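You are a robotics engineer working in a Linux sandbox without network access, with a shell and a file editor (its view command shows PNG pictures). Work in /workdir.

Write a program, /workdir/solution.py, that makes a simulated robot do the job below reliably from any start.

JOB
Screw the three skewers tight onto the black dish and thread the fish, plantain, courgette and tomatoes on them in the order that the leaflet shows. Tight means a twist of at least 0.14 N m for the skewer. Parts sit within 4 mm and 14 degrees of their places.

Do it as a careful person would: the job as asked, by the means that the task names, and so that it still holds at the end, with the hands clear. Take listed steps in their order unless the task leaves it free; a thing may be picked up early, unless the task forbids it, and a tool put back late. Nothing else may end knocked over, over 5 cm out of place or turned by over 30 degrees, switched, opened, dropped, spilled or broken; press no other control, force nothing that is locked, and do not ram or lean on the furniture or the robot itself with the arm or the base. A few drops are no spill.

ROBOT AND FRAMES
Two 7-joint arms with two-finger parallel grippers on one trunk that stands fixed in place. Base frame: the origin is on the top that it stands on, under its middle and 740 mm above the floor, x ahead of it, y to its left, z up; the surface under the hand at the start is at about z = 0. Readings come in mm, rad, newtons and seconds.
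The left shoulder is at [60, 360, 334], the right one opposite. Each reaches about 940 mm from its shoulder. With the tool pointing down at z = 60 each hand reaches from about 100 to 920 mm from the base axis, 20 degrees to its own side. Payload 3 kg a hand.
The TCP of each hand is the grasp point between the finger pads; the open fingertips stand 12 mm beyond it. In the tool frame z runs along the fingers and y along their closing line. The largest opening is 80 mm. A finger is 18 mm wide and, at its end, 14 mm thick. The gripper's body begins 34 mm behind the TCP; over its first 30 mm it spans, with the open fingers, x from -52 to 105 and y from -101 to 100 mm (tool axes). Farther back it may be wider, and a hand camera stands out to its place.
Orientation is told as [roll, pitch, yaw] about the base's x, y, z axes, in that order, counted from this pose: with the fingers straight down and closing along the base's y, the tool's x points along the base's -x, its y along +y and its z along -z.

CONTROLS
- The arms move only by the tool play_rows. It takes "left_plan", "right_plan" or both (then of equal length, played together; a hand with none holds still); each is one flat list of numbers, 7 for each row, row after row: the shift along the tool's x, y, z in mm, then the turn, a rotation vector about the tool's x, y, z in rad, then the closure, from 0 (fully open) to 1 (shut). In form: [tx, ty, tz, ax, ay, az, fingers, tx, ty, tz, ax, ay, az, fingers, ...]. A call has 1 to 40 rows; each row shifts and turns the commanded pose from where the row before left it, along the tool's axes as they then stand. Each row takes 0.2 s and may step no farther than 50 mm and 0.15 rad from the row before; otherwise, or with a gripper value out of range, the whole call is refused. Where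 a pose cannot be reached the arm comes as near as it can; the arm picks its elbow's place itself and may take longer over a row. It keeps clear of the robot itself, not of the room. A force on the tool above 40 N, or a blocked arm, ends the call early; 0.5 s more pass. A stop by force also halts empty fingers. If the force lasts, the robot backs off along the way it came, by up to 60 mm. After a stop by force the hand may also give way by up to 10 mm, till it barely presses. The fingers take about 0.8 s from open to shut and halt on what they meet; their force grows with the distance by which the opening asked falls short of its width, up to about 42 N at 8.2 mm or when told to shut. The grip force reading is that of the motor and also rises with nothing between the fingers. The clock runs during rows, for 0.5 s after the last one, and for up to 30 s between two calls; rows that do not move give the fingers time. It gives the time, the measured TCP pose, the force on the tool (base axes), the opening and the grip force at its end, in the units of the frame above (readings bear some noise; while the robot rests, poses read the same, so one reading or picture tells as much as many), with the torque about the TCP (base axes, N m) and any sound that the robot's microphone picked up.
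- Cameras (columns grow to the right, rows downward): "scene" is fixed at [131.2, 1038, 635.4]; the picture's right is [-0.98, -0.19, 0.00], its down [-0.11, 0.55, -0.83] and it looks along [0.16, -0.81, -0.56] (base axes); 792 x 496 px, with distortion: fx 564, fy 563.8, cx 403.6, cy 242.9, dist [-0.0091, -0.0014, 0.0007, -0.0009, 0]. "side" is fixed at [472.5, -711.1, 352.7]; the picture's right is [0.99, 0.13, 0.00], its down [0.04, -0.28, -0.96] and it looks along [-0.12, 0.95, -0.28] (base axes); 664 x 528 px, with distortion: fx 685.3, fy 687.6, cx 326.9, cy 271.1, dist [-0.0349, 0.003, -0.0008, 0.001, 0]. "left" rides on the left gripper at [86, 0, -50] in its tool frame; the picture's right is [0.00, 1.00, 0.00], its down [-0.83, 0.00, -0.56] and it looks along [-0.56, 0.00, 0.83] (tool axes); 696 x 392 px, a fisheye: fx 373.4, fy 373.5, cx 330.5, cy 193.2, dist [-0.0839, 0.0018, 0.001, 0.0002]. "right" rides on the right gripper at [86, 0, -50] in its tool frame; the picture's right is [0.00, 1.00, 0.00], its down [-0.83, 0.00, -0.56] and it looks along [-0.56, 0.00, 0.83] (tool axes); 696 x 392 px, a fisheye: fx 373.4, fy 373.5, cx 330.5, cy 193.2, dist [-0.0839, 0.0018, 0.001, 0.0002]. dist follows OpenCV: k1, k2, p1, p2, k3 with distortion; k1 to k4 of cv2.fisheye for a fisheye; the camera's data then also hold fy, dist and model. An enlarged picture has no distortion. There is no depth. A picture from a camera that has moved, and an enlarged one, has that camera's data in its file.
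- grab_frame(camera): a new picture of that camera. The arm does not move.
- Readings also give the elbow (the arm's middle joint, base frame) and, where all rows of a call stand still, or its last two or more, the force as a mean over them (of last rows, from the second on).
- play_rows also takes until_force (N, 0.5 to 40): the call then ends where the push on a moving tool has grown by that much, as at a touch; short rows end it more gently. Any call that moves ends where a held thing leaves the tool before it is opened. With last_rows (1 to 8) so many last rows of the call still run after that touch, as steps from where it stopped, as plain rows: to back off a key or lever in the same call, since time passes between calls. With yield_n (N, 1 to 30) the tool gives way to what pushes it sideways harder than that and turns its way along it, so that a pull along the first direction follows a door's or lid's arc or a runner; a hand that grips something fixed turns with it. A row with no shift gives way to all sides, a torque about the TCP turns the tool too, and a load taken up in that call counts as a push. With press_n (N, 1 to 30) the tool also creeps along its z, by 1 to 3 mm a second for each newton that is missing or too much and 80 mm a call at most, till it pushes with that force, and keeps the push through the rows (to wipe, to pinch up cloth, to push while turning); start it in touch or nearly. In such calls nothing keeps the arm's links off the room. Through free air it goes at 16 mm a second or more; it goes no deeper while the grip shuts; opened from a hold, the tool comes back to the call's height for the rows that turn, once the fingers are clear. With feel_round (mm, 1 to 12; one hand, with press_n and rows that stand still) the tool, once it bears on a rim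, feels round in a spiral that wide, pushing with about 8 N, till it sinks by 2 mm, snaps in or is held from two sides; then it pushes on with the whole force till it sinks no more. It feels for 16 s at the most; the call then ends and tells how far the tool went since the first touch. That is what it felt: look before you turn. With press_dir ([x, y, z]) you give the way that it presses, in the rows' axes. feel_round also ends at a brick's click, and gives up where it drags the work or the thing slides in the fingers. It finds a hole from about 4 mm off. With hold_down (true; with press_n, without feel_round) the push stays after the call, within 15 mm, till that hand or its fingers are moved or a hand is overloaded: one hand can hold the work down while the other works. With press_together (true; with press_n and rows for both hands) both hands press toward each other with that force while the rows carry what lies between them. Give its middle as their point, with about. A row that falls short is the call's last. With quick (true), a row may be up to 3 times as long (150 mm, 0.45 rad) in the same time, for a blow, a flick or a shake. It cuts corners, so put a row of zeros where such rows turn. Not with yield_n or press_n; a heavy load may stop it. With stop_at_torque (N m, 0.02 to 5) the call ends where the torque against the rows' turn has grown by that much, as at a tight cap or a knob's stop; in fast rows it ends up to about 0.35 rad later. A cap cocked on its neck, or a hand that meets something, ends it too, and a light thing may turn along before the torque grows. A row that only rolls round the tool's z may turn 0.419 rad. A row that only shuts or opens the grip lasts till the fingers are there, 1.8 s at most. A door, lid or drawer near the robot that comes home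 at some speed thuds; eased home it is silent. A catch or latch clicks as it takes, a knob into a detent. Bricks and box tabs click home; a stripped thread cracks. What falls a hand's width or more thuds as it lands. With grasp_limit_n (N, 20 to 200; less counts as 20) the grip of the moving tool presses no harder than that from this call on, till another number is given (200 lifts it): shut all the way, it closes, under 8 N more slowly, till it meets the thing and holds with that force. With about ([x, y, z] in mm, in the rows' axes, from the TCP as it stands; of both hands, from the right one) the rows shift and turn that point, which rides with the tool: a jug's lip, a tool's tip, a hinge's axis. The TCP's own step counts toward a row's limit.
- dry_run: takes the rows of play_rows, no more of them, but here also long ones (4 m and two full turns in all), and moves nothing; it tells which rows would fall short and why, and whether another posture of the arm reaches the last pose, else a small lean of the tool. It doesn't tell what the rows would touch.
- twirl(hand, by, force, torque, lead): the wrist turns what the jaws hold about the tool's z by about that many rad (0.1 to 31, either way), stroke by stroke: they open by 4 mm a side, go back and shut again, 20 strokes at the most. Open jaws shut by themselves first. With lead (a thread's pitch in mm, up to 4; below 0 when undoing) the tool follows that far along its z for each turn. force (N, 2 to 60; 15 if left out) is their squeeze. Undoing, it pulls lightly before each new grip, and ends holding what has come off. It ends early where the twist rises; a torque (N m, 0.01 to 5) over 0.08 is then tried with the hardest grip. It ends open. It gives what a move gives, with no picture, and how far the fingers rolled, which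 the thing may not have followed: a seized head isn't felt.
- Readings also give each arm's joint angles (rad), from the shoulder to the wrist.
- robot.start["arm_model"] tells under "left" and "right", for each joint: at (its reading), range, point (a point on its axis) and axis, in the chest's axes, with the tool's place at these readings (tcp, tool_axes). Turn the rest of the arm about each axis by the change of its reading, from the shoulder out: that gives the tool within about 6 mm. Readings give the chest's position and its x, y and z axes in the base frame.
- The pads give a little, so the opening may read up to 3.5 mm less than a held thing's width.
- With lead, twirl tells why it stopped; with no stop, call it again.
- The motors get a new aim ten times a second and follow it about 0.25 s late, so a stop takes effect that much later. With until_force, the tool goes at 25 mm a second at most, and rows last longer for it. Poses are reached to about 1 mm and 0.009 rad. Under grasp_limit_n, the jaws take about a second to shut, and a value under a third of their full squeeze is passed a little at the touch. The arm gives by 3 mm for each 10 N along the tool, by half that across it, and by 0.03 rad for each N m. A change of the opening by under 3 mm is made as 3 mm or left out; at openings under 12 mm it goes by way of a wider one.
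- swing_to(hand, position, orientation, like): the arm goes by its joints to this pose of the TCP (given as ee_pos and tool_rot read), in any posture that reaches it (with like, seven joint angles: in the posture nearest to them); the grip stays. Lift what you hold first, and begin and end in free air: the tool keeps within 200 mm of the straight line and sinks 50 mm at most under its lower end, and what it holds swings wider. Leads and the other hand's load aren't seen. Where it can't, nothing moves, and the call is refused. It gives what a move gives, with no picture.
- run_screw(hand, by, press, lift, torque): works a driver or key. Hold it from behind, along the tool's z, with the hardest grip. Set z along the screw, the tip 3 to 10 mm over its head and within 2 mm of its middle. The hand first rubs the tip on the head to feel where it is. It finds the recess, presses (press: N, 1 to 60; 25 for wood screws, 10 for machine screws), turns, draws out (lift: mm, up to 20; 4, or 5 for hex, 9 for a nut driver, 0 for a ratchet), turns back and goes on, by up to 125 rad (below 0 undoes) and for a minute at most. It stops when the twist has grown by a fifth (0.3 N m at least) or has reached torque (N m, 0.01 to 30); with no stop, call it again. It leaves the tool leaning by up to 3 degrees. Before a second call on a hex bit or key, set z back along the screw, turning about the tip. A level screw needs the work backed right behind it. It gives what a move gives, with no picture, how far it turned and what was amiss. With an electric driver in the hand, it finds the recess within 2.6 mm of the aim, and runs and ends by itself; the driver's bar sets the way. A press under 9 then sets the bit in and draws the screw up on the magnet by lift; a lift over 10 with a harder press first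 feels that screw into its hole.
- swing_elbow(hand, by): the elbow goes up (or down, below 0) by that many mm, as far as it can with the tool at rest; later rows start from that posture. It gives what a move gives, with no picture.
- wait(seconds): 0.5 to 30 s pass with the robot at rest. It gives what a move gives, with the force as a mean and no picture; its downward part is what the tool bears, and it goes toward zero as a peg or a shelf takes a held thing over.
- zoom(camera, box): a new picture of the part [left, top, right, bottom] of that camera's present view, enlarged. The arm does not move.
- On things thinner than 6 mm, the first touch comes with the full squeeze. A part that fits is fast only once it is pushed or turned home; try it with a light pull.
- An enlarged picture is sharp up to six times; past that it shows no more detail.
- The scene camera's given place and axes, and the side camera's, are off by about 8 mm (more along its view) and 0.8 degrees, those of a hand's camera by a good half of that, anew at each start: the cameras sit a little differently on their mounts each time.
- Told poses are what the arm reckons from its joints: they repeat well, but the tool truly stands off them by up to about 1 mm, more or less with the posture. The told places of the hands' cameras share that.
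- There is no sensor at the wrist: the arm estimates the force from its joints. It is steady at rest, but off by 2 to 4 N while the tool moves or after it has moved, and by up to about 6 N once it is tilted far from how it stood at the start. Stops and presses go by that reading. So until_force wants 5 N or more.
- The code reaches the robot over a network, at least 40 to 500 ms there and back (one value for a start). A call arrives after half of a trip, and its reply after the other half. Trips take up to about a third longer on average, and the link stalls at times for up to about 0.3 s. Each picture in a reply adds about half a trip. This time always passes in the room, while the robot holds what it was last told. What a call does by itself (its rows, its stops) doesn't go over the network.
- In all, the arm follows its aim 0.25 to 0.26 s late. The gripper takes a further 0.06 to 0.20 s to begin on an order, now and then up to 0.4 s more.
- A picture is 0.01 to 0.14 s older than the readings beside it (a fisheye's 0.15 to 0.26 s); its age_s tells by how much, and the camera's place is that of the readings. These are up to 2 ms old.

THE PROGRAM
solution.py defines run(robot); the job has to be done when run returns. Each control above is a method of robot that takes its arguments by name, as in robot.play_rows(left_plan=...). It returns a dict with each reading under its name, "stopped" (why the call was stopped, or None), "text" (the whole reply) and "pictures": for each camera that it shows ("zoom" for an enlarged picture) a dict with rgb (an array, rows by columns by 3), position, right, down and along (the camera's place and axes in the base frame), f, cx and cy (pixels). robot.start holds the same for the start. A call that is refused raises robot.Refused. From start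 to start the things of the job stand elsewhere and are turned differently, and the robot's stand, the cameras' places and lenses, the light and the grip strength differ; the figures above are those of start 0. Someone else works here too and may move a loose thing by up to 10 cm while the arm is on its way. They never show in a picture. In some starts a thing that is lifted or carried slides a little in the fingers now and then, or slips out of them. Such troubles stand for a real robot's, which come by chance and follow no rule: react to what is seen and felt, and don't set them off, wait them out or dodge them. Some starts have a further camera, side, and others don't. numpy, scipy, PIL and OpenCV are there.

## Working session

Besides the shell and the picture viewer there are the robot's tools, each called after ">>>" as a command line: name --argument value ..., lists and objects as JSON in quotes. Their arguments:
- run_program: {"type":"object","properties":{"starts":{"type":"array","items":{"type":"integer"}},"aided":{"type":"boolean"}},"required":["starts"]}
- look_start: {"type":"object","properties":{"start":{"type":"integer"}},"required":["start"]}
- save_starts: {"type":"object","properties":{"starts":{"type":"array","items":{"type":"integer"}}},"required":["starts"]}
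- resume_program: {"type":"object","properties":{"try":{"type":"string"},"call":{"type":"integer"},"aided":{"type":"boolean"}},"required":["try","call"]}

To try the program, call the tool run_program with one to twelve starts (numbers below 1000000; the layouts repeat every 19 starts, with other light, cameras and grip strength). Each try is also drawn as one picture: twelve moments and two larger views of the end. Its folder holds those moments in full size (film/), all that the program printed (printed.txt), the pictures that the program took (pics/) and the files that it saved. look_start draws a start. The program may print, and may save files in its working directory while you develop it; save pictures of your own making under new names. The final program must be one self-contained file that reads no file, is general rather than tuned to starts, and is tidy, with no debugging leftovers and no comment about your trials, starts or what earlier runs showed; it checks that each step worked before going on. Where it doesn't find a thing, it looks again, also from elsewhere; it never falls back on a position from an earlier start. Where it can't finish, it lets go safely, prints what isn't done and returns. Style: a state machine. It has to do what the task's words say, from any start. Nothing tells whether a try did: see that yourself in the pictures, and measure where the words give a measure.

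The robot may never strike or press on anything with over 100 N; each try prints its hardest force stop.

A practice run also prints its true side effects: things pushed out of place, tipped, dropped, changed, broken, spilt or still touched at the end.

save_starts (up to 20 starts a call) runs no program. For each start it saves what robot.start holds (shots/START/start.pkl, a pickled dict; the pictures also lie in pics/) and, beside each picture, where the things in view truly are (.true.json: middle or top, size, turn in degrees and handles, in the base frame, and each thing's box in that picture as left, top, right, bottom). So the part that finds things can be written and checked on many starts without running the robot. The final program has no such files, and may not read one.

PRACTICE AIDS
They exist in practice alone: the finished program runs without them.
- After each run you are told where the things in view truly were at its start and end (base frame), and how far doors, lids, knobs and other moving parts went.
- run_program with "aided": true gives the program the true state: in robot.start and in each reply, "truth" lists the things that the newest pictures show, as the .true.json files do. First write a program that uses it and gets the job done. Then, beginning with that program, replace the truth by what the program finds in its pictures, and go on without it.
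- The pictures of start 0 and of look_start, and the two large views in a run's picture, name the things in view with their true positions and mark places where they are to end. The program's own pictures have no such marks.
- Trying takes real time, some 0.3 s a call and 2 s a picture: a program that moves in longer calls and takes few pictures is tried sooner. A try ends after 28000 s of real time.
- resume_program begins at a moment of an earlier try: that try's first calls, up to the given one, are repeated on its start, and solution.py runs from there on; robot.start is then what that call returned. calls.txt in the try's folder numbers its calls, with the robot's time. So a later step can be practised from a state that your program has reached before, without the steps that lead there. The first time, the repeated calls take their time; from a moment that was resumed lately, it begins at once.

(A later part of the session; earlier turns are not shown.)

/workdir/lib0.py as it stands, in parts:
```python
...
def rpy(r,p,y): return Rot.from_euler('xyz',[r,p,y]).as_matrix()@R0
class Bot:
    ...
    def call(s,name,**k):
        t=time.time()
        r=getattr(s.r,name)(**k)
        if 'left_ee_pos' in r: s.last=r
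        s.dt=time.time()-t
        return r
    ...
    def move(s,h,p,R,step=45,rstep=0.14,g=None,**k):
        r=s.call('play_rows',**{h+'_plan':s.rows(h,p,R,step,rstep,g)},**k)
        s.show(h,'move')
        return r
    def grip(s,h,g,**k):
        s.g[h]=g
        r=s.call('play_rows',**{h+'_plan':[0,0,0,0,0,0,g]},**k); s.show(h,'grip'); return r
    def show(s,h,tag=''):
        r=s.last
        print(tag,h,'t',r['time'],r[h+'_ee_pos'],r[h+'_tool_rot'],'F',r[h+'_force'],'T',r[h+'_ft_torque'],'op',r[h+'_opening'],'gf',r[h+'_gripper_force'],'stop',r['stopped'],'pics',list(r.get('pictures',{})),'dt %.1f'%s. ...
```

```bash
cd /workdir; ls -R runs/003_start0 | head -60; cut -c1-600 runs/003_start0/printed.txt | head -60; cat runs/003_start0/calls.txt | cut -c1-200
```

```text
runs/003_start0:
calls.txt
film
film.png
pics
printed.txt
solution.py

runs/003_start0/film:
00_0s.png
01_0s.png
02_7s.png
03_7s.png
04_7s.png
05_7s.png
06_12s.png
07_12s.png
08_12s.png
09_12s.png
10_13s.png
11_13s.png

runs/003_start0/pics:
000_left.json
000_left.png
000_right.json
000_right.png
000_scene.json
000_scene.png
000_side.json
000_side.png
002_left.json
002_left.png
003_zoom.json
003_zoom.png
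004_zoom.json
004_zoom.png
005_zoom.json
005_zoom.png
006_zoom.json
006_zoom.png
010_left.json
010_left.png
011_zoom.json
011_zoom.png
016_right.json
016_right.png
017_zoom.json
017_zoom.png
018_zoom.json
018_zoom.png
019_zoom.json
019_zoom.png
/workdir/runs/003_start0 ['.link', 'solution.py', 'printed.txt', 'pics'] True
move left t 1.2 [419.7, 469.6, 249.8] [0.0, -0.255, -0.003] F [1.6, -0.1, 0.9] T [0.09, 0.19, 0.04] op 80.0 gf 0.0 stop None pics [] dt 0.5
time: 1.2
left_ee_pos: [419.7, 469.6, 249.8]
left_tool_rot: [0.0, -0.255, -0.003]
left_force: [1.6, -0.1, 0.9]
left_ft_torque: [0.09, 0.19, 0.04]
left_opening: 80.0
left_gripper_force: 0.0
left_joint angles: [-0.211, -0.52, -0.115, 2.894, 0.044, 0.524, -0.358]
left_elbow: [-26.0, 351.0, 649.0]
right_ee_pos: [563.5, -47.1, 309.6]
right_tool_rot: [0.0, 0.0, 0.0]
right_force: [-0.6, -0.6, -0.4]
right_ft_torque: [0.13, -0.04, -0.01]
right_opening: 80.0
right_gripper_force: 0.0
right_joint angles: [0.471, 0.155, 0.089, 1.93, -0.016, 1.058, 0.567]
right_elbow: [171.9, -295.0, 634.0]
left joints allow a turn about the tool's z of: [4.014, -3.142]
chest position: [-0.1, 0.2, 333.9]
chest axes: [[1.0, 0.0, 0.0], [0.0, 1.0, 0.0], [0.0, 0.0, 1.0]]
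['stopped', 'text', 'time', 'left_ee_pos', 'left_tool_rot', 'left_force', 'left_ft_torque', 'left_opening', 'left_gripper_force', 'left_joint angles', 'left_elbow', 'right_ee_pos', 'right_tool_rot', 'right_force', 'right_ft_torque', 'right_opening', 'right_gripper_force', 'right_joint angles', 'right_elbow', "left joints allow a turn about the tool's z of", 'chest position', 'chest axes', 'truth', 'pictures']
taken 0.6049661636352539 ['stopped', 'text', 'taken', 'truth', 'pictures']
1.70 times; it has an f, cx and cy of its own 0.5841917991638184 {'position': array([323.6, 470.7, 276.5]), 'right': array([0.0027, 1.    , 0.0026]), 'down': array([ 0.6621, -0.0038,  0.7494]), 'along': array([ 7.494e-01, -3.000e-04, -6.621e-01]), 'f': 633.3, 'cx': 560.1, 'cy': 575.6, 'age_s': 0.186, 'rgb': (696, 696, 3)}
1.28 times; it has an f, cx and cy of its own 0.5364155769348145 {'position': array([323.7, 470.7, 276.6]), 'right': array([0.0027, 1.    , 0.0026]), 'down': array([ 0.6625, -0.0038,  0.7491]), 'along': array([ 7.491e-01, -3.000e-04, -6.625e-01]), 'f': 478.3, 'cx': 0.5, 'cy': 565.8, 'age_s': 0.189, 'rgb': (696, 696, 3)}
1.75 times; it has an f, cx and cy of its own 0.5110471248626709 {'position': array([323.7, 470.7, 276.6]), 'right': array([0.0027, 1.    , 0.0025]), 'down': array([ 0.6627, -0.0037,  0.7489]), 'along': array([ 7.489e-01, -4.000e-04, -6.627e-01]), 'f': 652.6, 'cx': 559.1, 'cy': 157.9, 'age_s': 0.181, 'rgb': (696, 696, 3)}
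1.34 times; it has an f, cx and cy of its own 0.600083589553833 {'position': array([323.7, 470.6, 276.7]), 'right': array([0.0025, 1.    , 0.0024]), 'down': array([ 0.6628, -0.0034,  0.7488]), 'along': array([ 7.488e-01, -3.000e-04, -6.628e-01]), 'f': 500.2, 'cx': 0.5, 'cy': 164.9, 'age_s': 0.177, 'rgb': (696, 696, 3)}
move left t 4.0 [299.9, 450.2, 301.0] [0.0, -0.004, 0.006] F [1.1, 0.0, -0.2] T [0.08, 0.08, -0.08] op 80.0 gf 0.0 stop None pics [] dt 0.5
move left t 6.5 [347.7, 188.4, 109.4] [0.004, 0.012, -0.004] F [0.7, -1.1, 0.6] T [0.05, 0.08, 0.11] op 80.0 gf 0.0 stop None pics [] dt 1.0
move left t 9.4 [299.2, 450.6, 299.1] [-0.005, -0.007, 0.002] F [0.3, -0.6, -0.7] T [0.08, -0.01, -0.1] op 80.0 gf 0.1 stop None pics [] dt 1.1
move right t 11.2 [395.8, -178.2, 260.6] [0.0, 0.0, 0.0] F [-0.3, 0.4, -1.2] T [-0.21, 0.11, -0.07] op 80.0 gf 0.0 stop None pics [] dt 0.8
move right t 12.3 [396.6, -178.3, 184.5] [0.0, 0.002, -0.002] F [-0.5, -1.3, -0.7] T [-0.09, 0.02, -0.02] op 80.0 gf 0.0 stop None pics [] dt 0.5
[{'name': 'skewer dish', 'centre': [351.0, 189.0, 15.0], 'size': [259.0, 120.0, 29.0], 'yaw': -87.0, 'tilt': 0, 'foot_top_z': [0.0, 29.0]}, {'name': 'plantain slice', 'centre': [210.0, 182.0, 11.0], 'size': [41.0, 41.0, 21.0], 'yaw': -20.0, 'tilt': 0, 'foot_top_z': [0.0, 21.0]}, {'name': 'fish chunk', 'centre': [332.0, 566.0, 25.0], 'size': [34.0, 34.0, 25.0], 'yaw': -36.0, 'tilt': 0, 'foot_top_z': [12.0, 37.0]}, {'name': 'courgette slice', 'centre': [547.0, -142.0, 9.0], 'size': [44.0, 44.0, 17.0], 'yaw': 56.0, 'tilt': 0, 'foot_top_z': [0.0, 17.0]}, {'name': 'cherry tomato', 'centre': [177.0,
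1 1.2 s play_rows
2 1.4 s grab_frame
3 1.6 s zoom
4 1.9 s zoom
5 2.2 s zoom
6 2.6 s zoom
7 4.0 s play_rows
8 6.5 s play_rows
9 6.7 s grab_frame
10 7.0 s zoom
11 9.4 s play_rows
12 11.2 s play_rows
13 12.3 s play_rows
14 12.5 s grab_frame
15 12.7 s zoom
16 13.0 s zoom
17 13.2 s zoom
```

View /workdir/runs/003_start0/film.png

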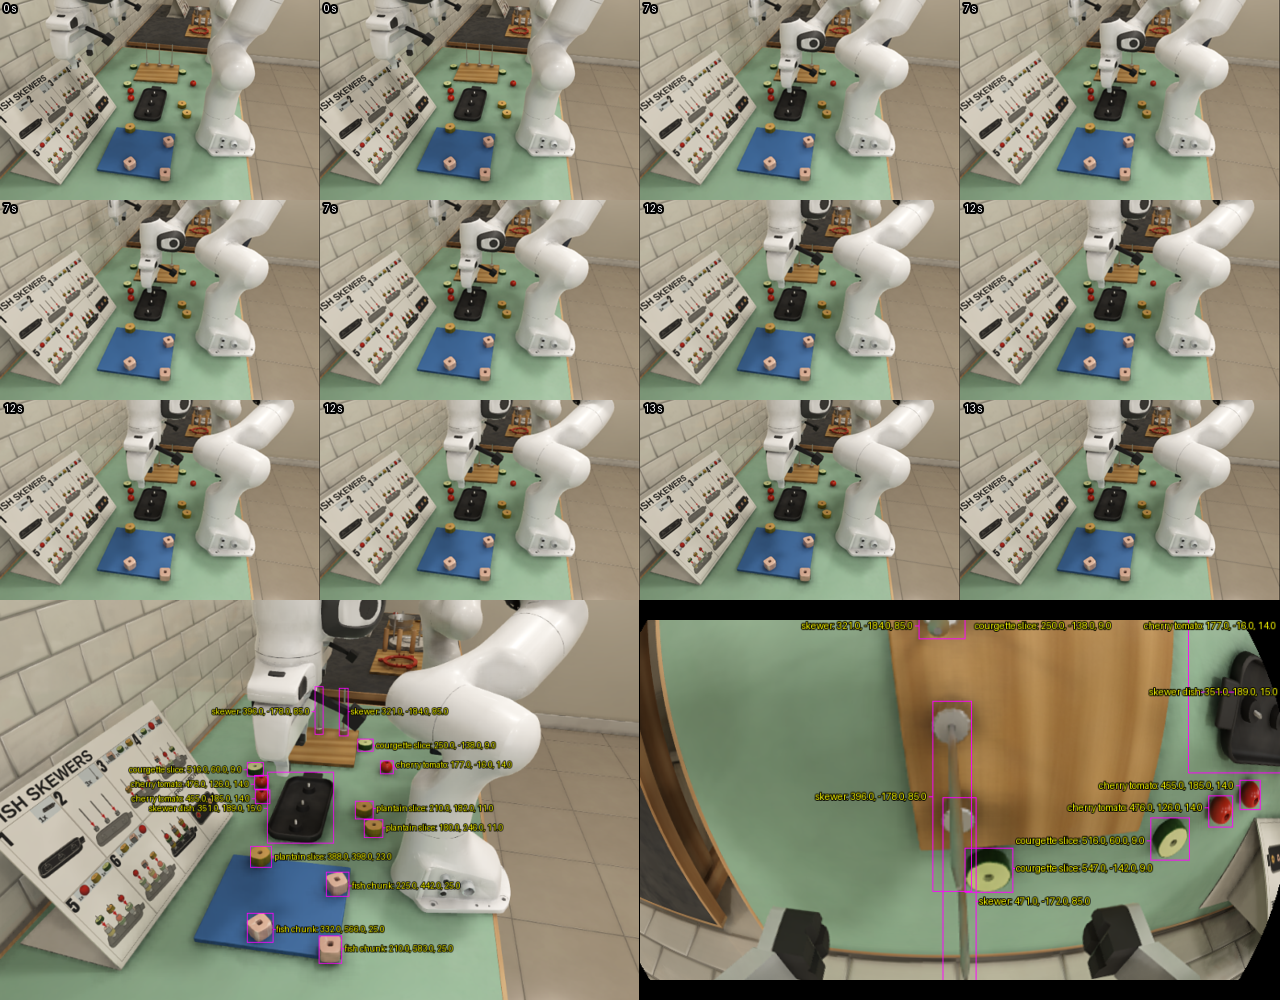

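```bash
cd /workdir; python3 -c "
import cv2,numpy as np
d='runs/003_start0/pics/'
a=[cv2.imread(d+f'00{i}_zoom.png') for i in (3,4,5,6)]
im=np.vstack([np.hstack(a[:2]),np.hstack(a[2:])])[::-1,::-1]
cv2.imwrite('tmp/a.png',im)
a=[cv2.imread(d+f'0{i}_zoom.png') for i in (11,17,18,19)]
a=[cv2.resize(x,(696,696)) for x in a]
cv2.imwrite('tmp/b.png',np.vstack([np.hstack(a[:2]),np.hstack(a[2:])]))
"
```

```text
(no output)
```

View /workdir/tmp/a.png

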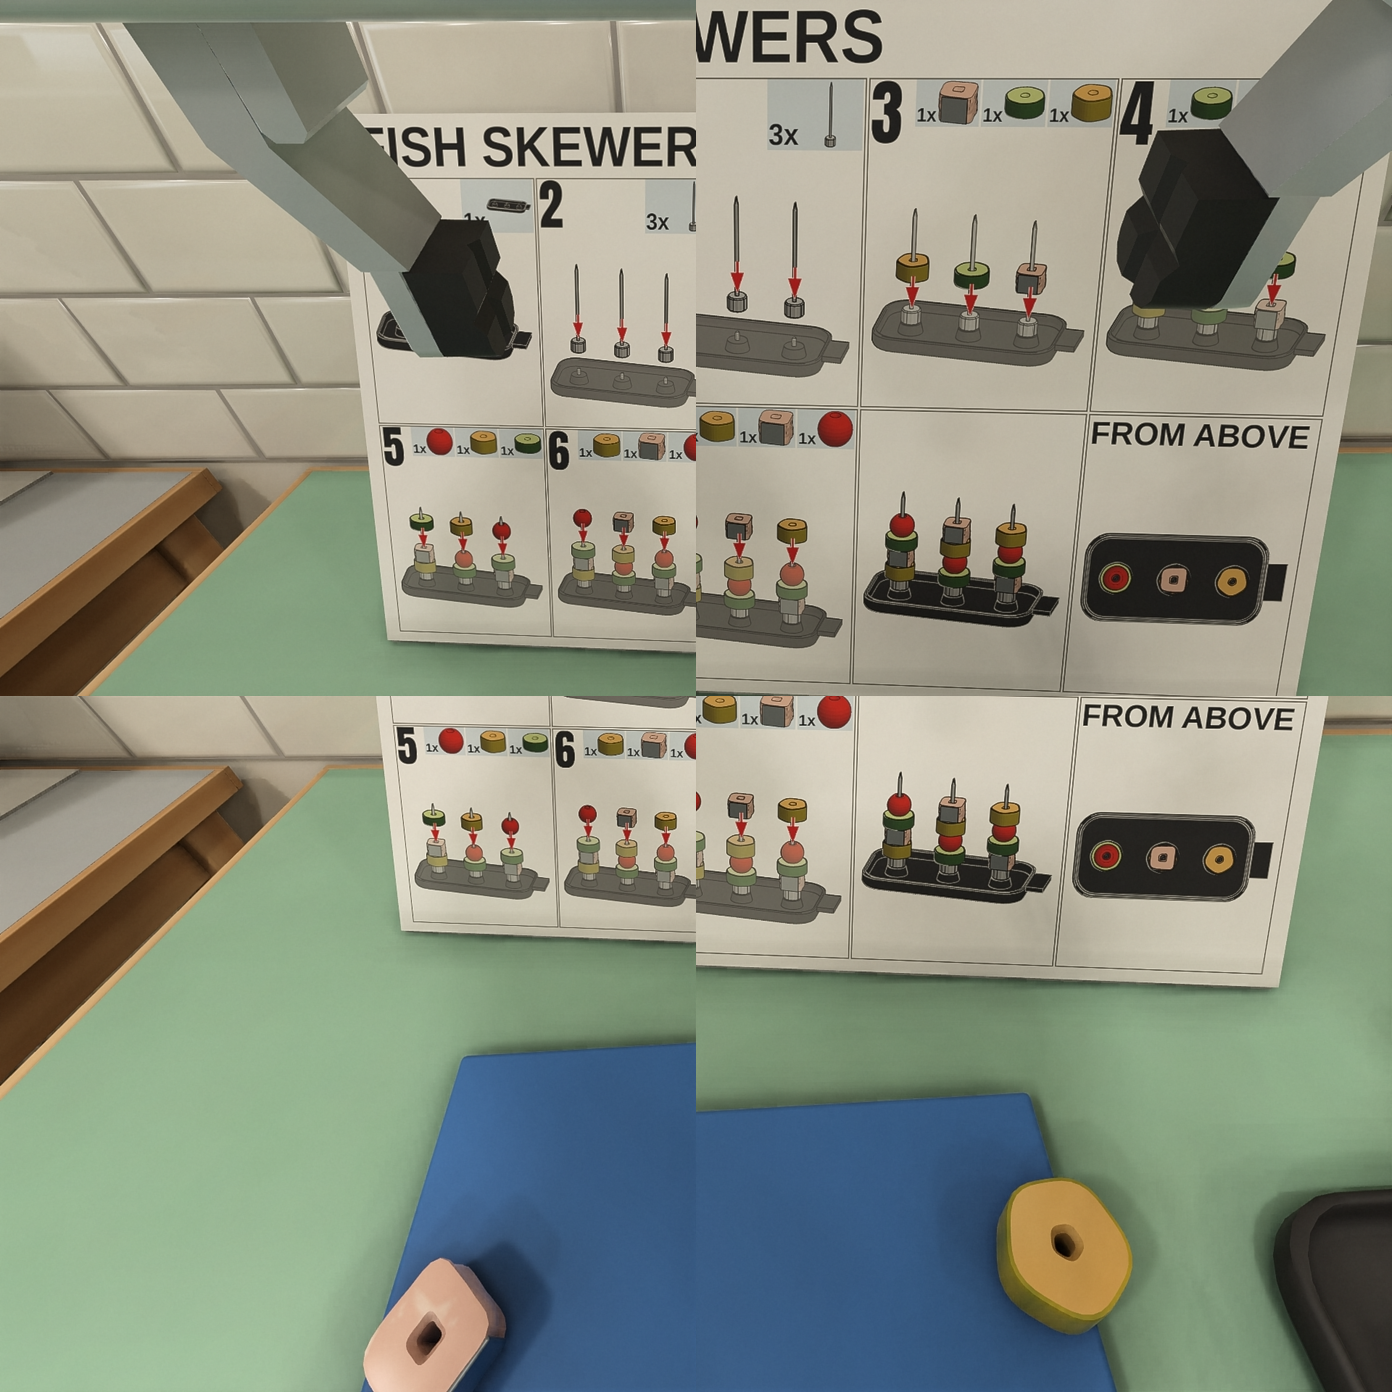

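View /workdir/tmp/b.png

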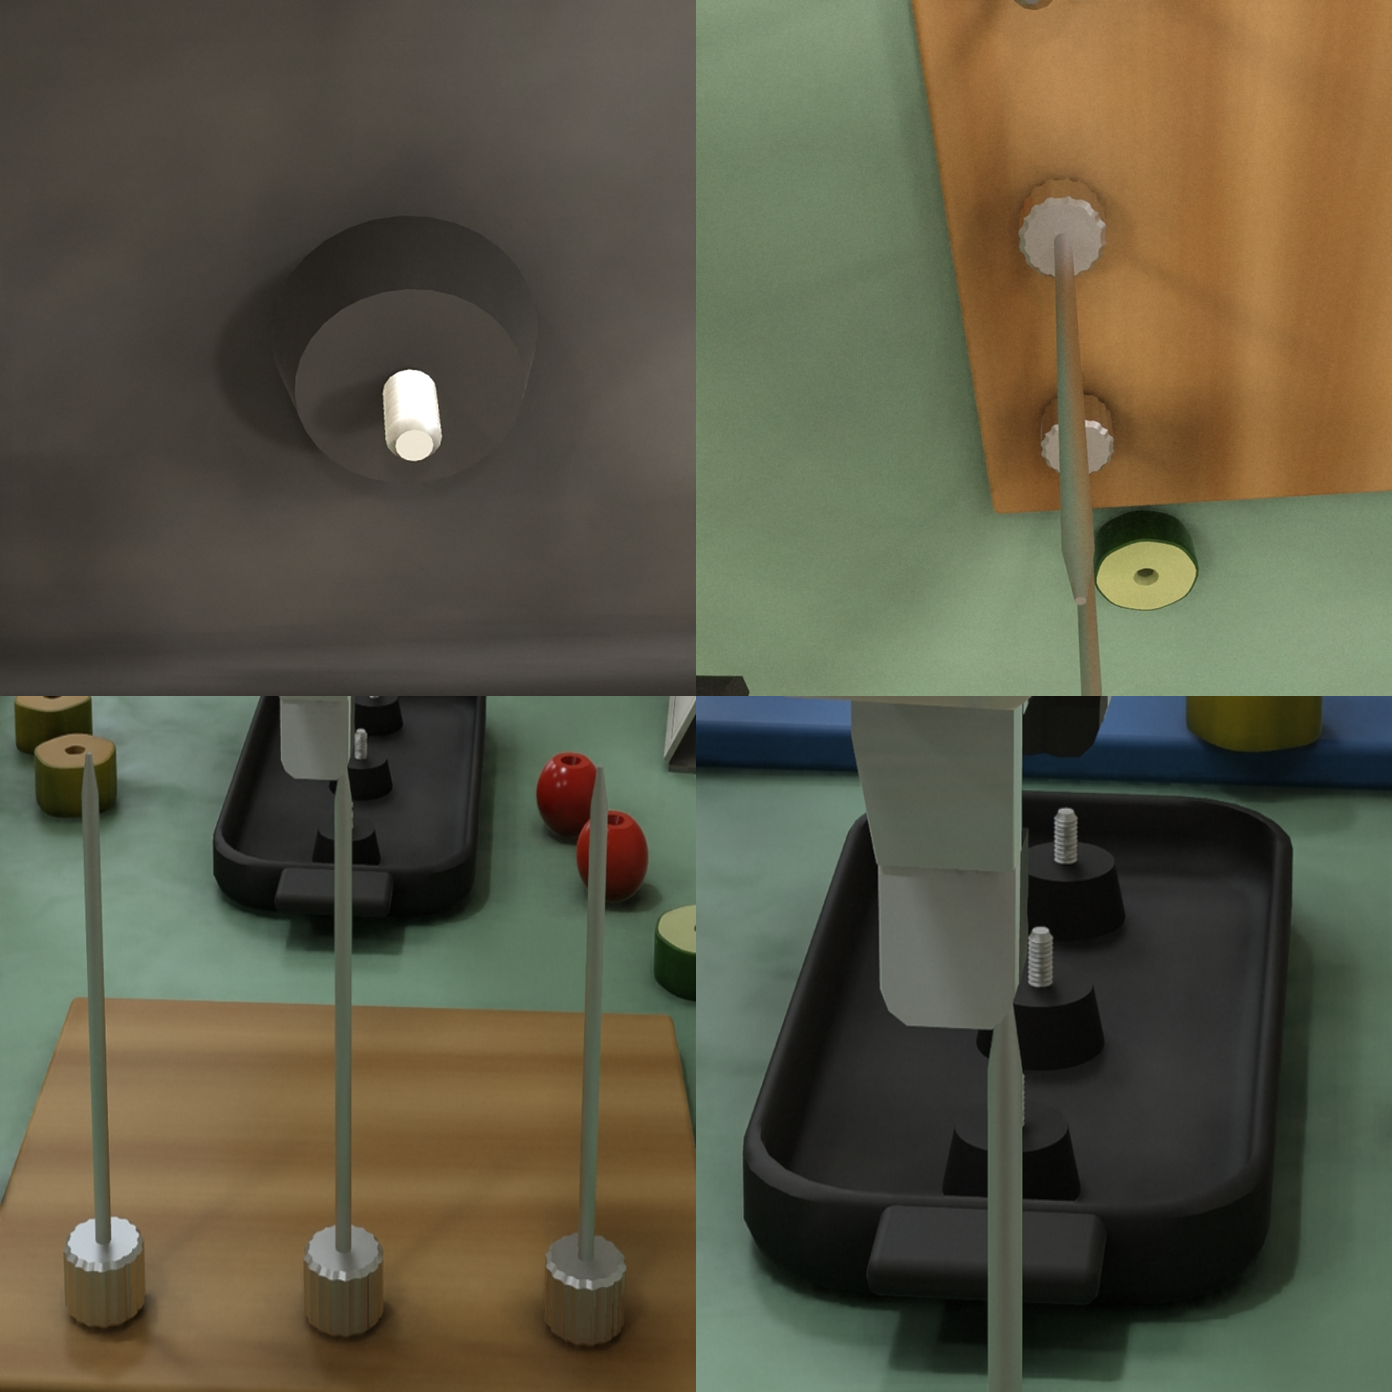

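```bash
cd /workdir; cat > tmp/geo.py <<'E'
import json,numpy as np,cv2
def cam(f):
    c=json.load(open(f)); 
    for k in ('position','right','down','along'): c[k]=np.array(c[k],float)
    return c
def ray(c,u,v):
    x=(u-c['cx'])/c['f']; y=(v-c['cy'])/c.get('fy',c['f'])
    if c.get('model')=='fisheye':
        x,y=cv2.fisheye.undistortPoints(np.array([[[x,y]]]),np.eye(3),np.array(c['dist']))[0,0]
    return x*c['right']+y*c['down']+c['along']
def onz(c,u,v,z):
    d=ray(c,u,v); return c['position']+d*(z-c['position'][2])/d[2]
E
python3 -c "
import sys; sys.path.insert(0,'tmp')
from geo import *
d='runs/003_start0/pics/'
c=cam(d+'011_zoom.json'); print(c)
print(onz(c,413,444,29),onz(c,395,444,29),onz(c,432,444,29),onz(c,384,420,26),onz(c,441,420,26),onz(c,296,386,17),onz(c,527,386,17))
c=cam(d+'019_zoom.json'); im=cv2.imread(d+'019_zoom.png'); print(im.shape); s=im.shape[0]/696
for u,v in((1066-696,812-696),(1041-696,931-696)): print(onz(c,u*s,v*s,29))
"
cat > solution.py <<'E'
import sys; sys.path.insert(0,'/workdir')
from lib0 import *
def run(robot):
    b=Bot(robot)
    h='right'
    b.move('left',[350,480,330],rpy(0,0,0))
    b.move(h,[396,-178,200],rpy(0,0,0))
    for i in range(3):
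        b.call('wait',seconds=0.5); b.show(h,'wait')
    b.call('play_rows',right_plan=[0.]*7); b.show(h,'zero')
    b.move(h,[396,-178,132],rpy(0,0,0),step=20,g=0.6)
    for i in range(2):
        b.call('wait',seconds=0.5); b.show(h,'wait')
    b.move(h,[396,-178,132],rpy(0,0,0),step=20,g=0.6)
    b.call('grab_frame',camera=h)
    b.call('zoom',camera=h,box=[230,220,430,392])
    r=b.grip(h,1.0); print(r['text'])
    b.call('zoom',camera=h,box=[230,220,430,392])
    b.move(h,[396,-178,200],rpy(0,0,0),step=15)
    r=b.call('grab_frame',camera=h); print([t for t in r['truth'] if t['name']=='skewer'])
    b.move(h,[350.5,198.5,200],rpy(0,0,0))
    b.move(h,[350.5,198.5,160],rpy(0,0,0),step=15)
    b.move(h,[350.5,198.5,160],rpy(0,0,0),step=15)
    r=b.call('grab_frame',camera=h); print([t for t in r['truth'] if t['name']=='skewer'])
    b.call('zoom',camera=h,box=[280,90,380,190])
    b.call('zoom',camera='side',box=[260,280,380,370])
E
```

```text
{'position': array([261.9, 189.3, 160. ]), 'right': array([2.9e-03, 1.0e+00, 8.0e-04]), 'down': array([ 0.8328, -0.0029,  0.5536]), 'along': array([ 0.5536, -0.001 , -0.8328]), 'f': 1454.6, 'cx': 328.7, 'cy': 424.6, 'age_s': 0.206}
[351.55508345 198.3334212   29.        ] [351.54831247 196.36929159  29.        ] [351.56223078 200.40672023  29.        ] [350.38708494 195.2453922   26.        ] [350.40865702 201.53800349  26.        ] [351.56898387 185.35113914  17.        ] [351.66014598 212.14996933  17.        ]
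(524, 664, 3)
[319.78822789 266.043108    29.        ]
[326.22464388 192.62486068  29.        ]
```

>>> run_program --starts '[0]' --aided true

```text
start 0: the program ran to its end; ended at 24 s after 22 calls; force stops 0; side effects: grill skewer1 is still touched; picture: runs/004_start0/film.png
truly, at the start (base frame, mm): skewer dish middle [351.0, 189.0, 15.0], turned -87.0 degrees; plantain slice middle [210.0, 182.0, 11.0], turned -20.0 degrees; fish chunk middle [332.0, 566.0, 25.0], turned -36.0 degrees; courgette slice middle [547.0, -142.0, 9.0], turned 56.0 degrees; cherry tomato middle [177.0, -16.0, 14.0], turned -35.0 degrees; courgette slice middle [250.0, -138.0, 9.0], turned 88.0 degrees; cherry tomato middle [476.0, 126.0, 14.0], turned -15.0 degrees; plantain slice middle [180.0, 246.0, 11.0], turned 16.0 degrees; fish chunk middle [225.0, 442.0, 25.0], turned -53.0 degrees; fish chunk middle [210.0, 583.0, 25.0], turned -78.0 degrees; courgette slice middle [516.0, 60.0, 9.0], turned 60.0 degrees; cherry tomato middle [455.0, 185.0, 14.0], turned 117.0 degrees; plantain slice middle [388.0, 398.0, 23.0], turned -11.0 degrees; skewer middle [321.0, -184.0, 85.0], turned -85.0 degrees; skewer middle [396.0, -178.0, 85.0], turned -85.0 degrees; skewer middle [471.0, -172.0, 85.0], turned -85.0 degrees
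truly, at the end (base frame, mm): skewer dish middle [351.0, 189.0, 15.0], turned -87.0 degrees; plantain slice middle [210.0, 182.0, 11.0], turned -20.0 degrees; fish chunk middle [332.0, 566.0, 25.0], turned -36.0 degrees; courgette slice middle [547.0, -142.0, 9.0], turned 56.0 degrees; cherry tomato middle [177.0, -16.0, 14.0], turned -35.0 degrees; courgette slice middle [250.0, -138.0, 9.0], turned 88.0 degrees; cherry tomato middle [476.0, 126.0, 14.0], turned -15.0 degrees; plantain slice middle [180.0, 246.0, 11.0], turned 16.0 degrees; fish chunk middle [225.0, 442.0, 25.0], turned -53.0 degrees; fish chunk middle [210.0, 583.0, 25.0], turned -78.0 degrees; courgette slice middle [516.0, 60.0, 9.0], turned 60.0 degrees; cherry tomato middle [455.0, 185.0, 14.0], turned 117.0 degrees; plantain slice middle [388.0, 398.0, 23.0], turned -11.0 degrees; skewer middle [321.0, -184.0, 85.0], turned -85.0 degrees; skewer middle [351.0, 198.0, 113.0], turned -85.0 degrees; skewer middle [471.0, -172.0, 85.0], turned -85.0 degrees
gf 0.1 stop None pics [] dt 0.5
move right t 12.5 [396.0, -177.7, 131.6] [0.0, 0.0, 0.0] F [-1.0, -2.2, 0.1] T [0.2, 0.02, -0.01] op 32.2 gf 0.0 stop None pics [] dt 0.6
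grip right t 14.3 [396.0, -178.0, 131.7] [0.0, 0.0, 0.0] F [-1.3, -1.8, 0.0] T [0.17, 0.02, -0.02] op 4.9 gf 41.7 stop None pics [] dt 1.2
time: 14.3
left_ee_pos: [349.7, 480.0, 329.5]
left_tool_rot: [0.0, 0.0, 0.0]
left_force: [0.5, 0.3, 0.6]
left_mean force: [0.56, 0.32, 0.57]
left_ft_torque: [-0.01, 0.15, 0.01]
left_opening: 80.0
left_gripper_force: 0.0
left_joint angles: [-0.283, -0.766, -0.103, 2.758, -0.077, 1.148, -0.325]
left_elbow: [-96.0, 324.0, 619.0]
right_ee_pos: [396.0, -178.0, 131.7]
right_tool_rot: [0.0, 0.0, 0.0]
right_force: [-1.3, -1.8, 0.0]
right_mean force: [-1.27, -1.83, 0.03]
right_ft_torque: [0.17, 0.02, -0.02]
right_opening: 4.9
right_gripper_force: 41.7
right_joint angles: [0.426, -0.068, 0.073, 2.786, 0.012, 0.422, 0.489]
right_elbow: [112.8, -329.3, 655.1]
right joints allow a turn about the tool's z of: [1.571, -4.189]
chest position: [-0.1, 0.2, 333.9]
chest axes: [[1.0, 0.0, 0.0], [0.0, 1.0, 0.0], [0.0, 0.0, 1.0]]
move right t 16.3 [396.4, -178.3, 200.0] [0.0, 0.0, 0.0] F [-1.0, 0.2, -3.0] T [-0.05, 0.02, 0.04] op 4.9 gf 41.6 stop None pics [] dt 1.7
[{'name': 'skewer', 'centre': [321.0, -184.0, 85.0], 'size': [25.0, 25.0, 145.0], 'yaw': -85.0, 'tilt': 0, 'foot_top_z': [12.0, 157.0]}, {'name': 'skewer', 'centre': [397.0, -178.0, 153.0], 'size': [25.0, 25.0, 145.0], 'yaw': -85.0, 'tilt': 0, 'foot_top_z': [80.0, 225.0]}, {'name': 'skewer', 'centre': [471.0, -172.0, 85.0], 'size': [25.0, 25.0, 145.0], 'yaw': -85.0, 'tilt': 0, 'foot_top_z': [12.0, 157.0]}]
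move right t 19.7 [350.5, 198.4, 201.2] [0.0, 0.0, 0.0] F [0.1, -1.1, -1.2] T [0.1, 0.11, -0.02] op 4.9 gf 42.4 stop None pics [] dt 2.4
move right t 21.8 [350.3, 199.3, 159.0] [0.0, 0.0, 0.0] F [-1.4, -0.4, 0.0] T [0.06, -0.02, 0.03] op 4.9 gf 42.4 stop None pics [] dt 1.5
move right t 22.6 [350.7, 198.2, 159.7] [0.0, 0.0, 0.0] F [-2.1, -0.2, 0.1] T [0.05, -0.14, 0.03] op 4.9 gf 42.3 stop None pics [] dt 0.6
[{'name': 'skewer', 'centre': [321.0, -184.0, 85.0], 'size': [25.0, 25.0, 145.0], 'yaw': -85.0, 'tilt': 0, 'foot_top_z': [12.0, 157.0]}, {'name': 'skewer', 'centre': [351.0, 198.0, 113.0], 'size': [25.0, 25.0, 145.0], 'yaw': -85.0, 'tilt': 0, 'foot_top_z': [40.0, 185.0]}, {'name': 'skewer', 'centre': [471.0, -172.0, 85.0], 'size': [25.0, 25.0, 145.0], 'yaw': -85.0, 'tilt': 0, 'foot_top_z': [12.0, 157.0]}]
```

```bash
cd /workdir; head -12 runs/004_start0/printed.txt | cut -c1-200; ls runs/004_start0/pics/*.png; cat > tmp/mont.py <<'E'
import sys,cv2,numpy as np
# usage: mont.py out cols cellw files...
out,cols,w=sys.argv[1],int(sys.argv[2]),int(sys.argv[3])
ims=[]
for f in sys.argv[4:]:
    im=cv2.imread(f); s=w/im.shape[1]
    im=cv2.resize(im,None,fx=s,fy=s,interpolation=cv2.INTER_AREA)
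    cv2.putText(im,f.split('/')[-1][:-4],(3,14),0,0.5,(255,0,255),1)
    ims.append(im)
rows=[]
for i in range(0,len(ims),cols):
    r=ims[i:i+cols]; H=max(x.shape[0] for x in r)
    c=np.zeros((H,w*cols,3),np.uint8)
    for j,x in enumerate(r): c[:x.shape[0],j*w:j*w+x.shape[1]]=x[:,:w]
    rows.append(c)
cv2.imwrite(out,np.vstack(rows))
E
python3 tmp/mont.py tmp/a.png 3 560 $(ls runs/004_start0/pics/*.png | grep -v 000_)
```

```text
move left t 1.6 [349.8, 480.1, 329.7] [-0.002, -0.002, 0.0] F [1.1, -0.1, -0.3] T [0.08, 0.22, 0.06] op 80.0 gf 0.1 stop None pics [] dt 0.7
move right t 3.4 [395.4, -177.9, 199.7] [0.002, -0.003, -0.001] F [-0.6, -0.4, 0.5] T [-0.11, -0.01, -0.06] op 80.0 gf 0.0 stop None pics [] dt 0.8
wait right t 4.6 [395.9, -177.4, 199.9] [0.0, 0.0, 0.0] F [-0.6, -0.2, 0.6] T [-0.13, -0.03, -0.04] op 80.0 gf 0.0 stop None pics [] dt 0.5
wait right t 5.8 [395.9, -177.4, 199.9] [0.0, 0.0, 0.0] F [-0.6, -0.2, 0.6] T [-0.13, -0.03, -0.05] op 80.0 gf 0.1 stop None pics [] dt 0.5
wait right t 6.9 [395.9, -177.4, 199.9] [0.0, 0.0, 0.0] F [-0.6, -0.2, 0.6] T [-0.13, -0.03, -0.05] op 80.0 gf 0.0 stop None pics [] dt 0.7
zero right t 7.8 [395.9, -177.4, 199.9] [0.0, 0.0, 0.0] F [-0.7, -0.1, 0.6] T [-0.13, -0.04, -0.05] op 80.0 gf 0.1 stop None pics [] dt 0.4
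move right t 9.3 [396.2, -178.5, 132.1] [0.0, 0.0, 0.0] F [-0.8, -1.1, 0.3] T [0.12, -0.02, 0.04] op 32.2 gf 0.0 stop None pics [] dt 0.6
wait right t 10.5 [396.1, -178.5, 132.4] [0.0, 0.0, 0.0] F [-1.3, -1.0, -0.1] T [0.12, -0.06, 0.04] op 32.2 gf 0.1 stop None pics [] dt 0.5
wait right t 11.7 [396.0, -178.5, 132.4] [0.0, 0.0, 0.0] F [-1.3, -1.1, -0.1] T [0.13, -0.06, 0.04] op 32.2 gf 0.1 stop None pics [] dt 0.5
move right t 12.5 [396.0, -177.7, 131.6] [0.0, 0.0, 0.0] F [-1.0, -2.2, 0.1] T [0.2, 0.02, -0.01] op 32.2 gf 0.0 stop None pics [] dt 0.6
grip right t 14.3 [396.0, -178.0, 131.7] [0.0, 0.0, 0.0] F [-1.3, -1.8, 0.0] T [0.17, 0.02, -0.02] op 4.9 gf 41.7 stop None pics [] dt 1.2
time: 14.3
runs/004_start0/pics/000_left.png
runs/004_start0/pics/000_right.png
runs/004_start0/pics/000_scene.png
runs/004_start0/pics/000_side.png
runs/004_start0/pics/013_right.png
runs/004_start0/pics/014_zoom.png
runs/004_start0/pics/016_zoom.png
runs/004_start0/pics/018_right.png
runs/004_start0/pics/023_right.png
runs/004_start0/pics/024_zoom.png
runs/004_start0/pics/025_zoom.png
```

View /workdir/tmp/a.png

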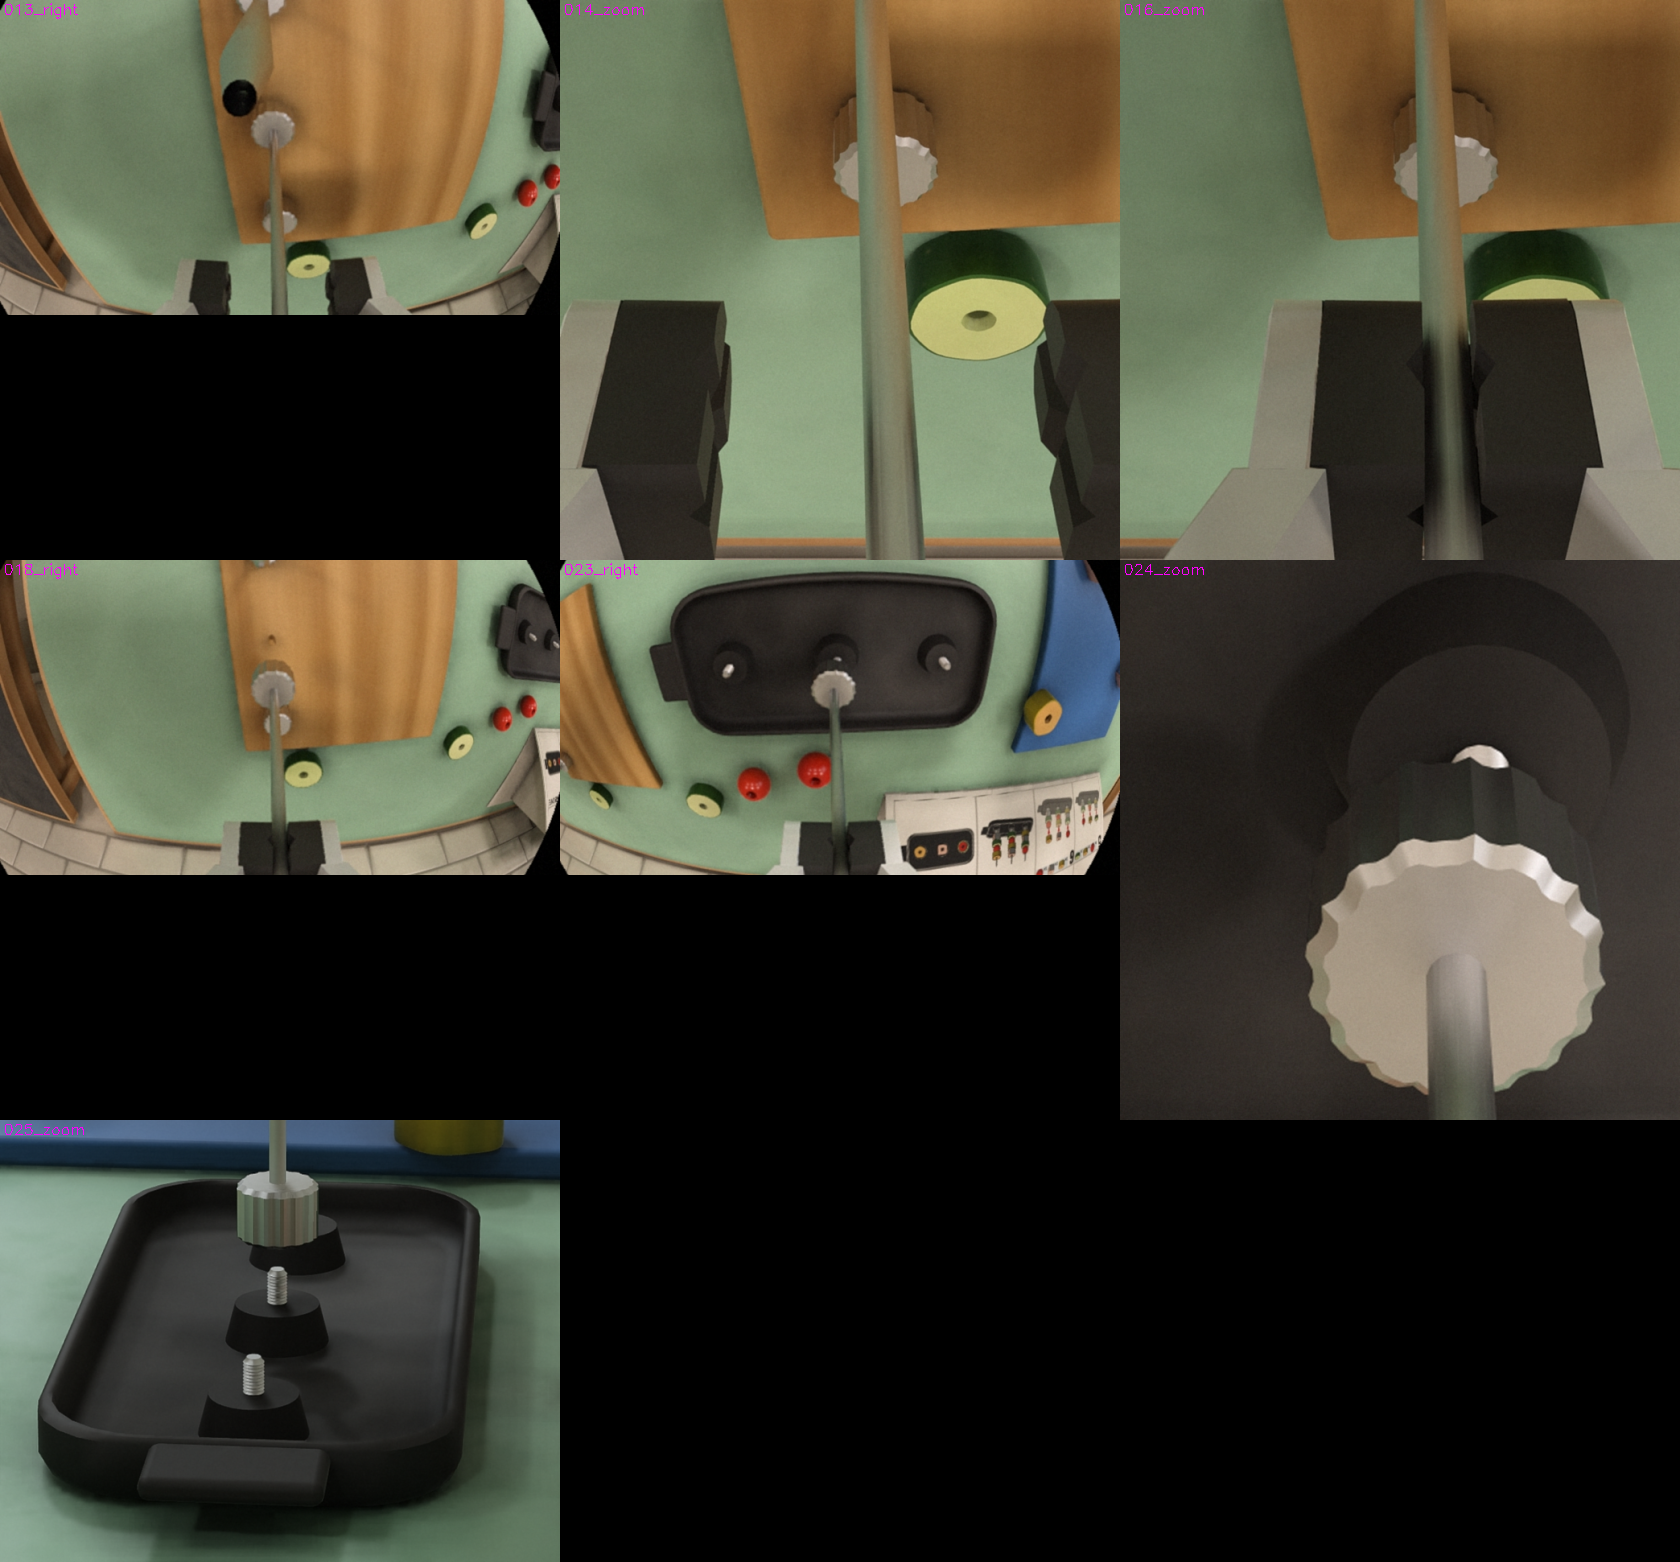

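```bash
cd /workdir; cat > solution.py <<'E'
import sys; sys.path.insert(0,'/workdir')
from lib0 import *
def run(robot):
    b=Bot(robot)
    h='right'; b.g[h]=1.0
    def tr(r): print('   ',[(t['name'],t['centre'],t['yaw'],t['tilt'],t['foot_top_z']) for t in r.get('truth',[]) if t['name'] in('skewer','skewer dish') and t['centre'][1]>0])
    def txt(r): print('\n'.join(l for l in r['text'].split('\n') if not l.startswith(('left','chest','right_j','right_el'))))
    b.call('wait',seconds=0.5)
    r=b.call('play_rows',right_plan=[0,0,2,0,0,0,1]*10,until_force=6); txt(r)
    r=b.call('zoom',camera='side',box=[260,280,380,370]); tr(r)
    r=b.call('play_rows',right_plan=[0,0,0,0,0,0,1]*5,press_n=6); txt(r)
    r=b.call('zoom',camera='side',box=[260,280,380,370]); tr(r)
    for i in range(3):
        r=b.call('twirl',hand=h,by=31,force=30,torque=0.2,lead=1.0); txt(r); print(b.dt)
        r=b.call('zoom',camera='side',box=[260,280,380,370]); tr(r)
E
```

```text
(no output)
```

>>> resume_program --try "runs/004_start0" --call 19 --aided true

```text
start 0: the program ran to its end; ended at 160 s after 11 calls; force stops 0; side effects: none; picture: runs/005_start0/film.png
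truly, at the start (base frame, mm): skewer dish middle [351.0, 189.0, 15.0], turned -87.0 degrees; plantain slice middle [210.0, 182.0, 11.0], turned -20.0 degrees; fish chunk middle [332.0, 566.0, 25.0], turned -36.0 degrees; courgette slice middle [547.0, -142.0, 9.0], turned 56.0 degrees; cherry tomato middle [177.0, -16.0, 14.0], turned -35.0 degrees; courgette slice middle [250.0, -138.0, 9.0], turned 88.0 degrees; cherry tomato middle [476.0, 126.0, 14.0], turned -15.0 degrees; plantain slice middle [180.0, 246.0, 11.0], turned 16.0 degrees; fish chunk middle [225.0, 442.0, 25.0], turned -53.0 degrees; fish chunk middle [210.0, 583.0, 25.0], turned -78.0 degrees; courgette slice middle [516.0, 60.0, 9.0], turned 60.0 degrees; cherry tomato middle [455.0, 185.0, 14.0], turned 117.0 degrees; plantain slice middle [388.0, 398.0, 23.0], turned -11.0 degrees; skewer middle [321.0, -184.0, 85.0], turned -85.0 degrees; skewer middle [396.0, -178.0, 85.0], turned -85.0 degrees; skewer middle [471.0, -172.0, 85.0], turned -85.0 degrees
truly, at the end (base frame, mm): skewer dish middle [351.0, 189.0, 15.0], turned -87.0 degrees; plantain slice middle [210.0, 182.0, 11.0], turned -20.0 degrees; fish chunk middle [332.0, 566.0, 25.0], turned -36.0 degrees; courgette slice middle [547.0, -142.0, 9.0], turned 56.0 degrees; cherry tomato middle [177.0, -16.0, 14.0], turned -35.0 degrees; courgette slice middle [250.0, -138.0, 9.0], turned 88.0 degrees; cherry tomato middle [476.0, 126.0, 14.0], turned -15.0 degrees; plantain slice middle [180.0, 246.0, 11.0], turned 16.0 degrees; fish chunk middle [225.0, 442.0, 25.0], turned -53.0 degrees; fish chunk middle [210.0, 583.0, 25.0], turned -78.0 degrees; courgette slice middle [516.0, 60.0, 9.0], turned 60.0 degrees; cherry tomato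 middle [455.0, 185.0, 14.0], turned 117.0 degrees; plantain slice middle [388.0, 398.0, 23.0], turned -11.0 degrees; skewer middle [321.0, -184.0, 85.0], turned -85.0 degrees; skewer middle [350.0, 201.0, 91.0], turned -130.0 degrees; skewer middle [471.0, -172.0, 85.0], turned -85.0 degrees
time: 26.2
right_ee_pos: [351.1, 198.7, 148.9]
right_tool_rot: [0.0, 0.0, 0.0]
right_force: [-1.3, 0.6, 2.3]
right_ft_torque: [-0.14, -0.05, 0.06]
right_opening: 4.9
right_gripper_force: 41.9
right joints allow a turn about the tool's z of: [1.396, -5.411]
stopped in row 8 (right hand): the force on the tool changed by as much as was asked; the commanded pose now lies on the row's line, as far along as the tool got
    [('skewer dish', [351.0, 189.0, 15.0], -87.0, 0, [0.0, 29.0]), ('skewer', [351.0, 198.0, 102.0], -85.0, 0, [29.0, 174.0])]
time: 28.1
right_ee_pos: [351.2, 199.1, 148.9]
right_tool_rot: [0.0, 0.0, 0.0]
right_force: [-1.4, 0.1, 4.5]
right_mean force: [-1.48, 0.08, 4.62]
right_ft_torque: [-0.17, -0.02, 0.07]
right_opening: 4.9
right_gripper_force: 41.8
right joints allow a turn about the tool's z of: [1.396, -5.411]
    [('skewer dish', [351.0, 189.0, 15.0], -87.0, 0, [0.0, 29.0]), ('skewer', [351.0, 199.0, 102.0], -84.0, 0, [29.0, 174.0])]
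time: 96.7
right_ee_pos: [350.3, 201.2, 142.4]
right_tool_rot: [-0.002, 0.001, -1.052]
right_force: [-0.4, -1.6, 0.2]
right_mean force: [-0.24, -1.82, 0.33]
right_ft_torque: [-0.05, -0.02, 0.03]
right_opening: 11.9
right_gripper_force: 0.1
fingers rolled: 16.93
strokes: 8
39.29188418388367
    [('skewer dish', [351.0, 189.0, 15.0], -87.0, 0, [0.0, 29.0]), ('skewer', [350.0, 201.0, 91.0], -11.0, 0, [19.0, 164.0])]
time: 132.8
right_ee_pos: [349.9, 201.3, 142.2]
right_tool_rot: [0.0, -0.005, 1.18]
right_force: [-1.2, -0.9, 0.2]
right_mean force: [-1.22, -0.97, 0.16]
right_ft_torque: [-0.02, -0.03, 0.09]
right_opening: 11.9
right_gripper_force: 0.0
fingers rolled: 3.84
strokes: 4
stopped: it turns too hard, or the strokes slip, at about 0.14 N m
21.363250017166138
    [('skewer dish', [351.0, 189.0, 15.0], -87.0, 0, [0.0, 29.0]), ('skewer', [350.0, 201.0, 91.0], -125.0, 0, [18.0, 163.0])]
time: 159.5
right_ee_pos: [350.3, 201.0, 142.4]
right_tool_rot: [0.0, 0.0, 1.323]
right_force: [0.8, -2.1, -0.2]
right_mean force: [0.73, -2.2, -0.15]
right_ft_torque: [0.16, 0.29, 0.07]
right_opening: 11.9
right_gripper_force: 0.0
fingers rolled: 2.793
strokes: 4
stopped: it turns too hard, or the strokes slip, at about 0.14 N m
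16.08494997024536
    [('skewer dish', [351.0, 189.0, 15.0], -87.0, 0, [0.0, 29.0]), ('skewer', [350.0, 201.0, 91.0], -130.0, 0, [18.0, 163.0])]
```

```bash
cd /workdir; cat runs/005_start0/calls.txt | tail -12;  python3 tmp/mont.py tmp/a.png 3 560 $(ls runs/005_start0/pics/*zoom.png | tail -5); ls runs/005_start0/pics/
```

```text
19 22.6 s play_rows
20 23.8 s wait
21 26.2 s play_rows
22 26.4 s zoom
23 28.1 s play_rows
24 28.3 s zoom
25 96.7 s twirl
26 96.9 s zoom
27 132.8 s twirl
28 133.0 s zoom
29 159.5 s twirl
30 159.6 s zoom
027_zoom.json
027_zoom.png
029_zoom.json
029_zoom.png
032_zoom.json
032_zoom.png
035_zoom.json
035_zoom.png
038_zoom.json
038_zoom.png
```

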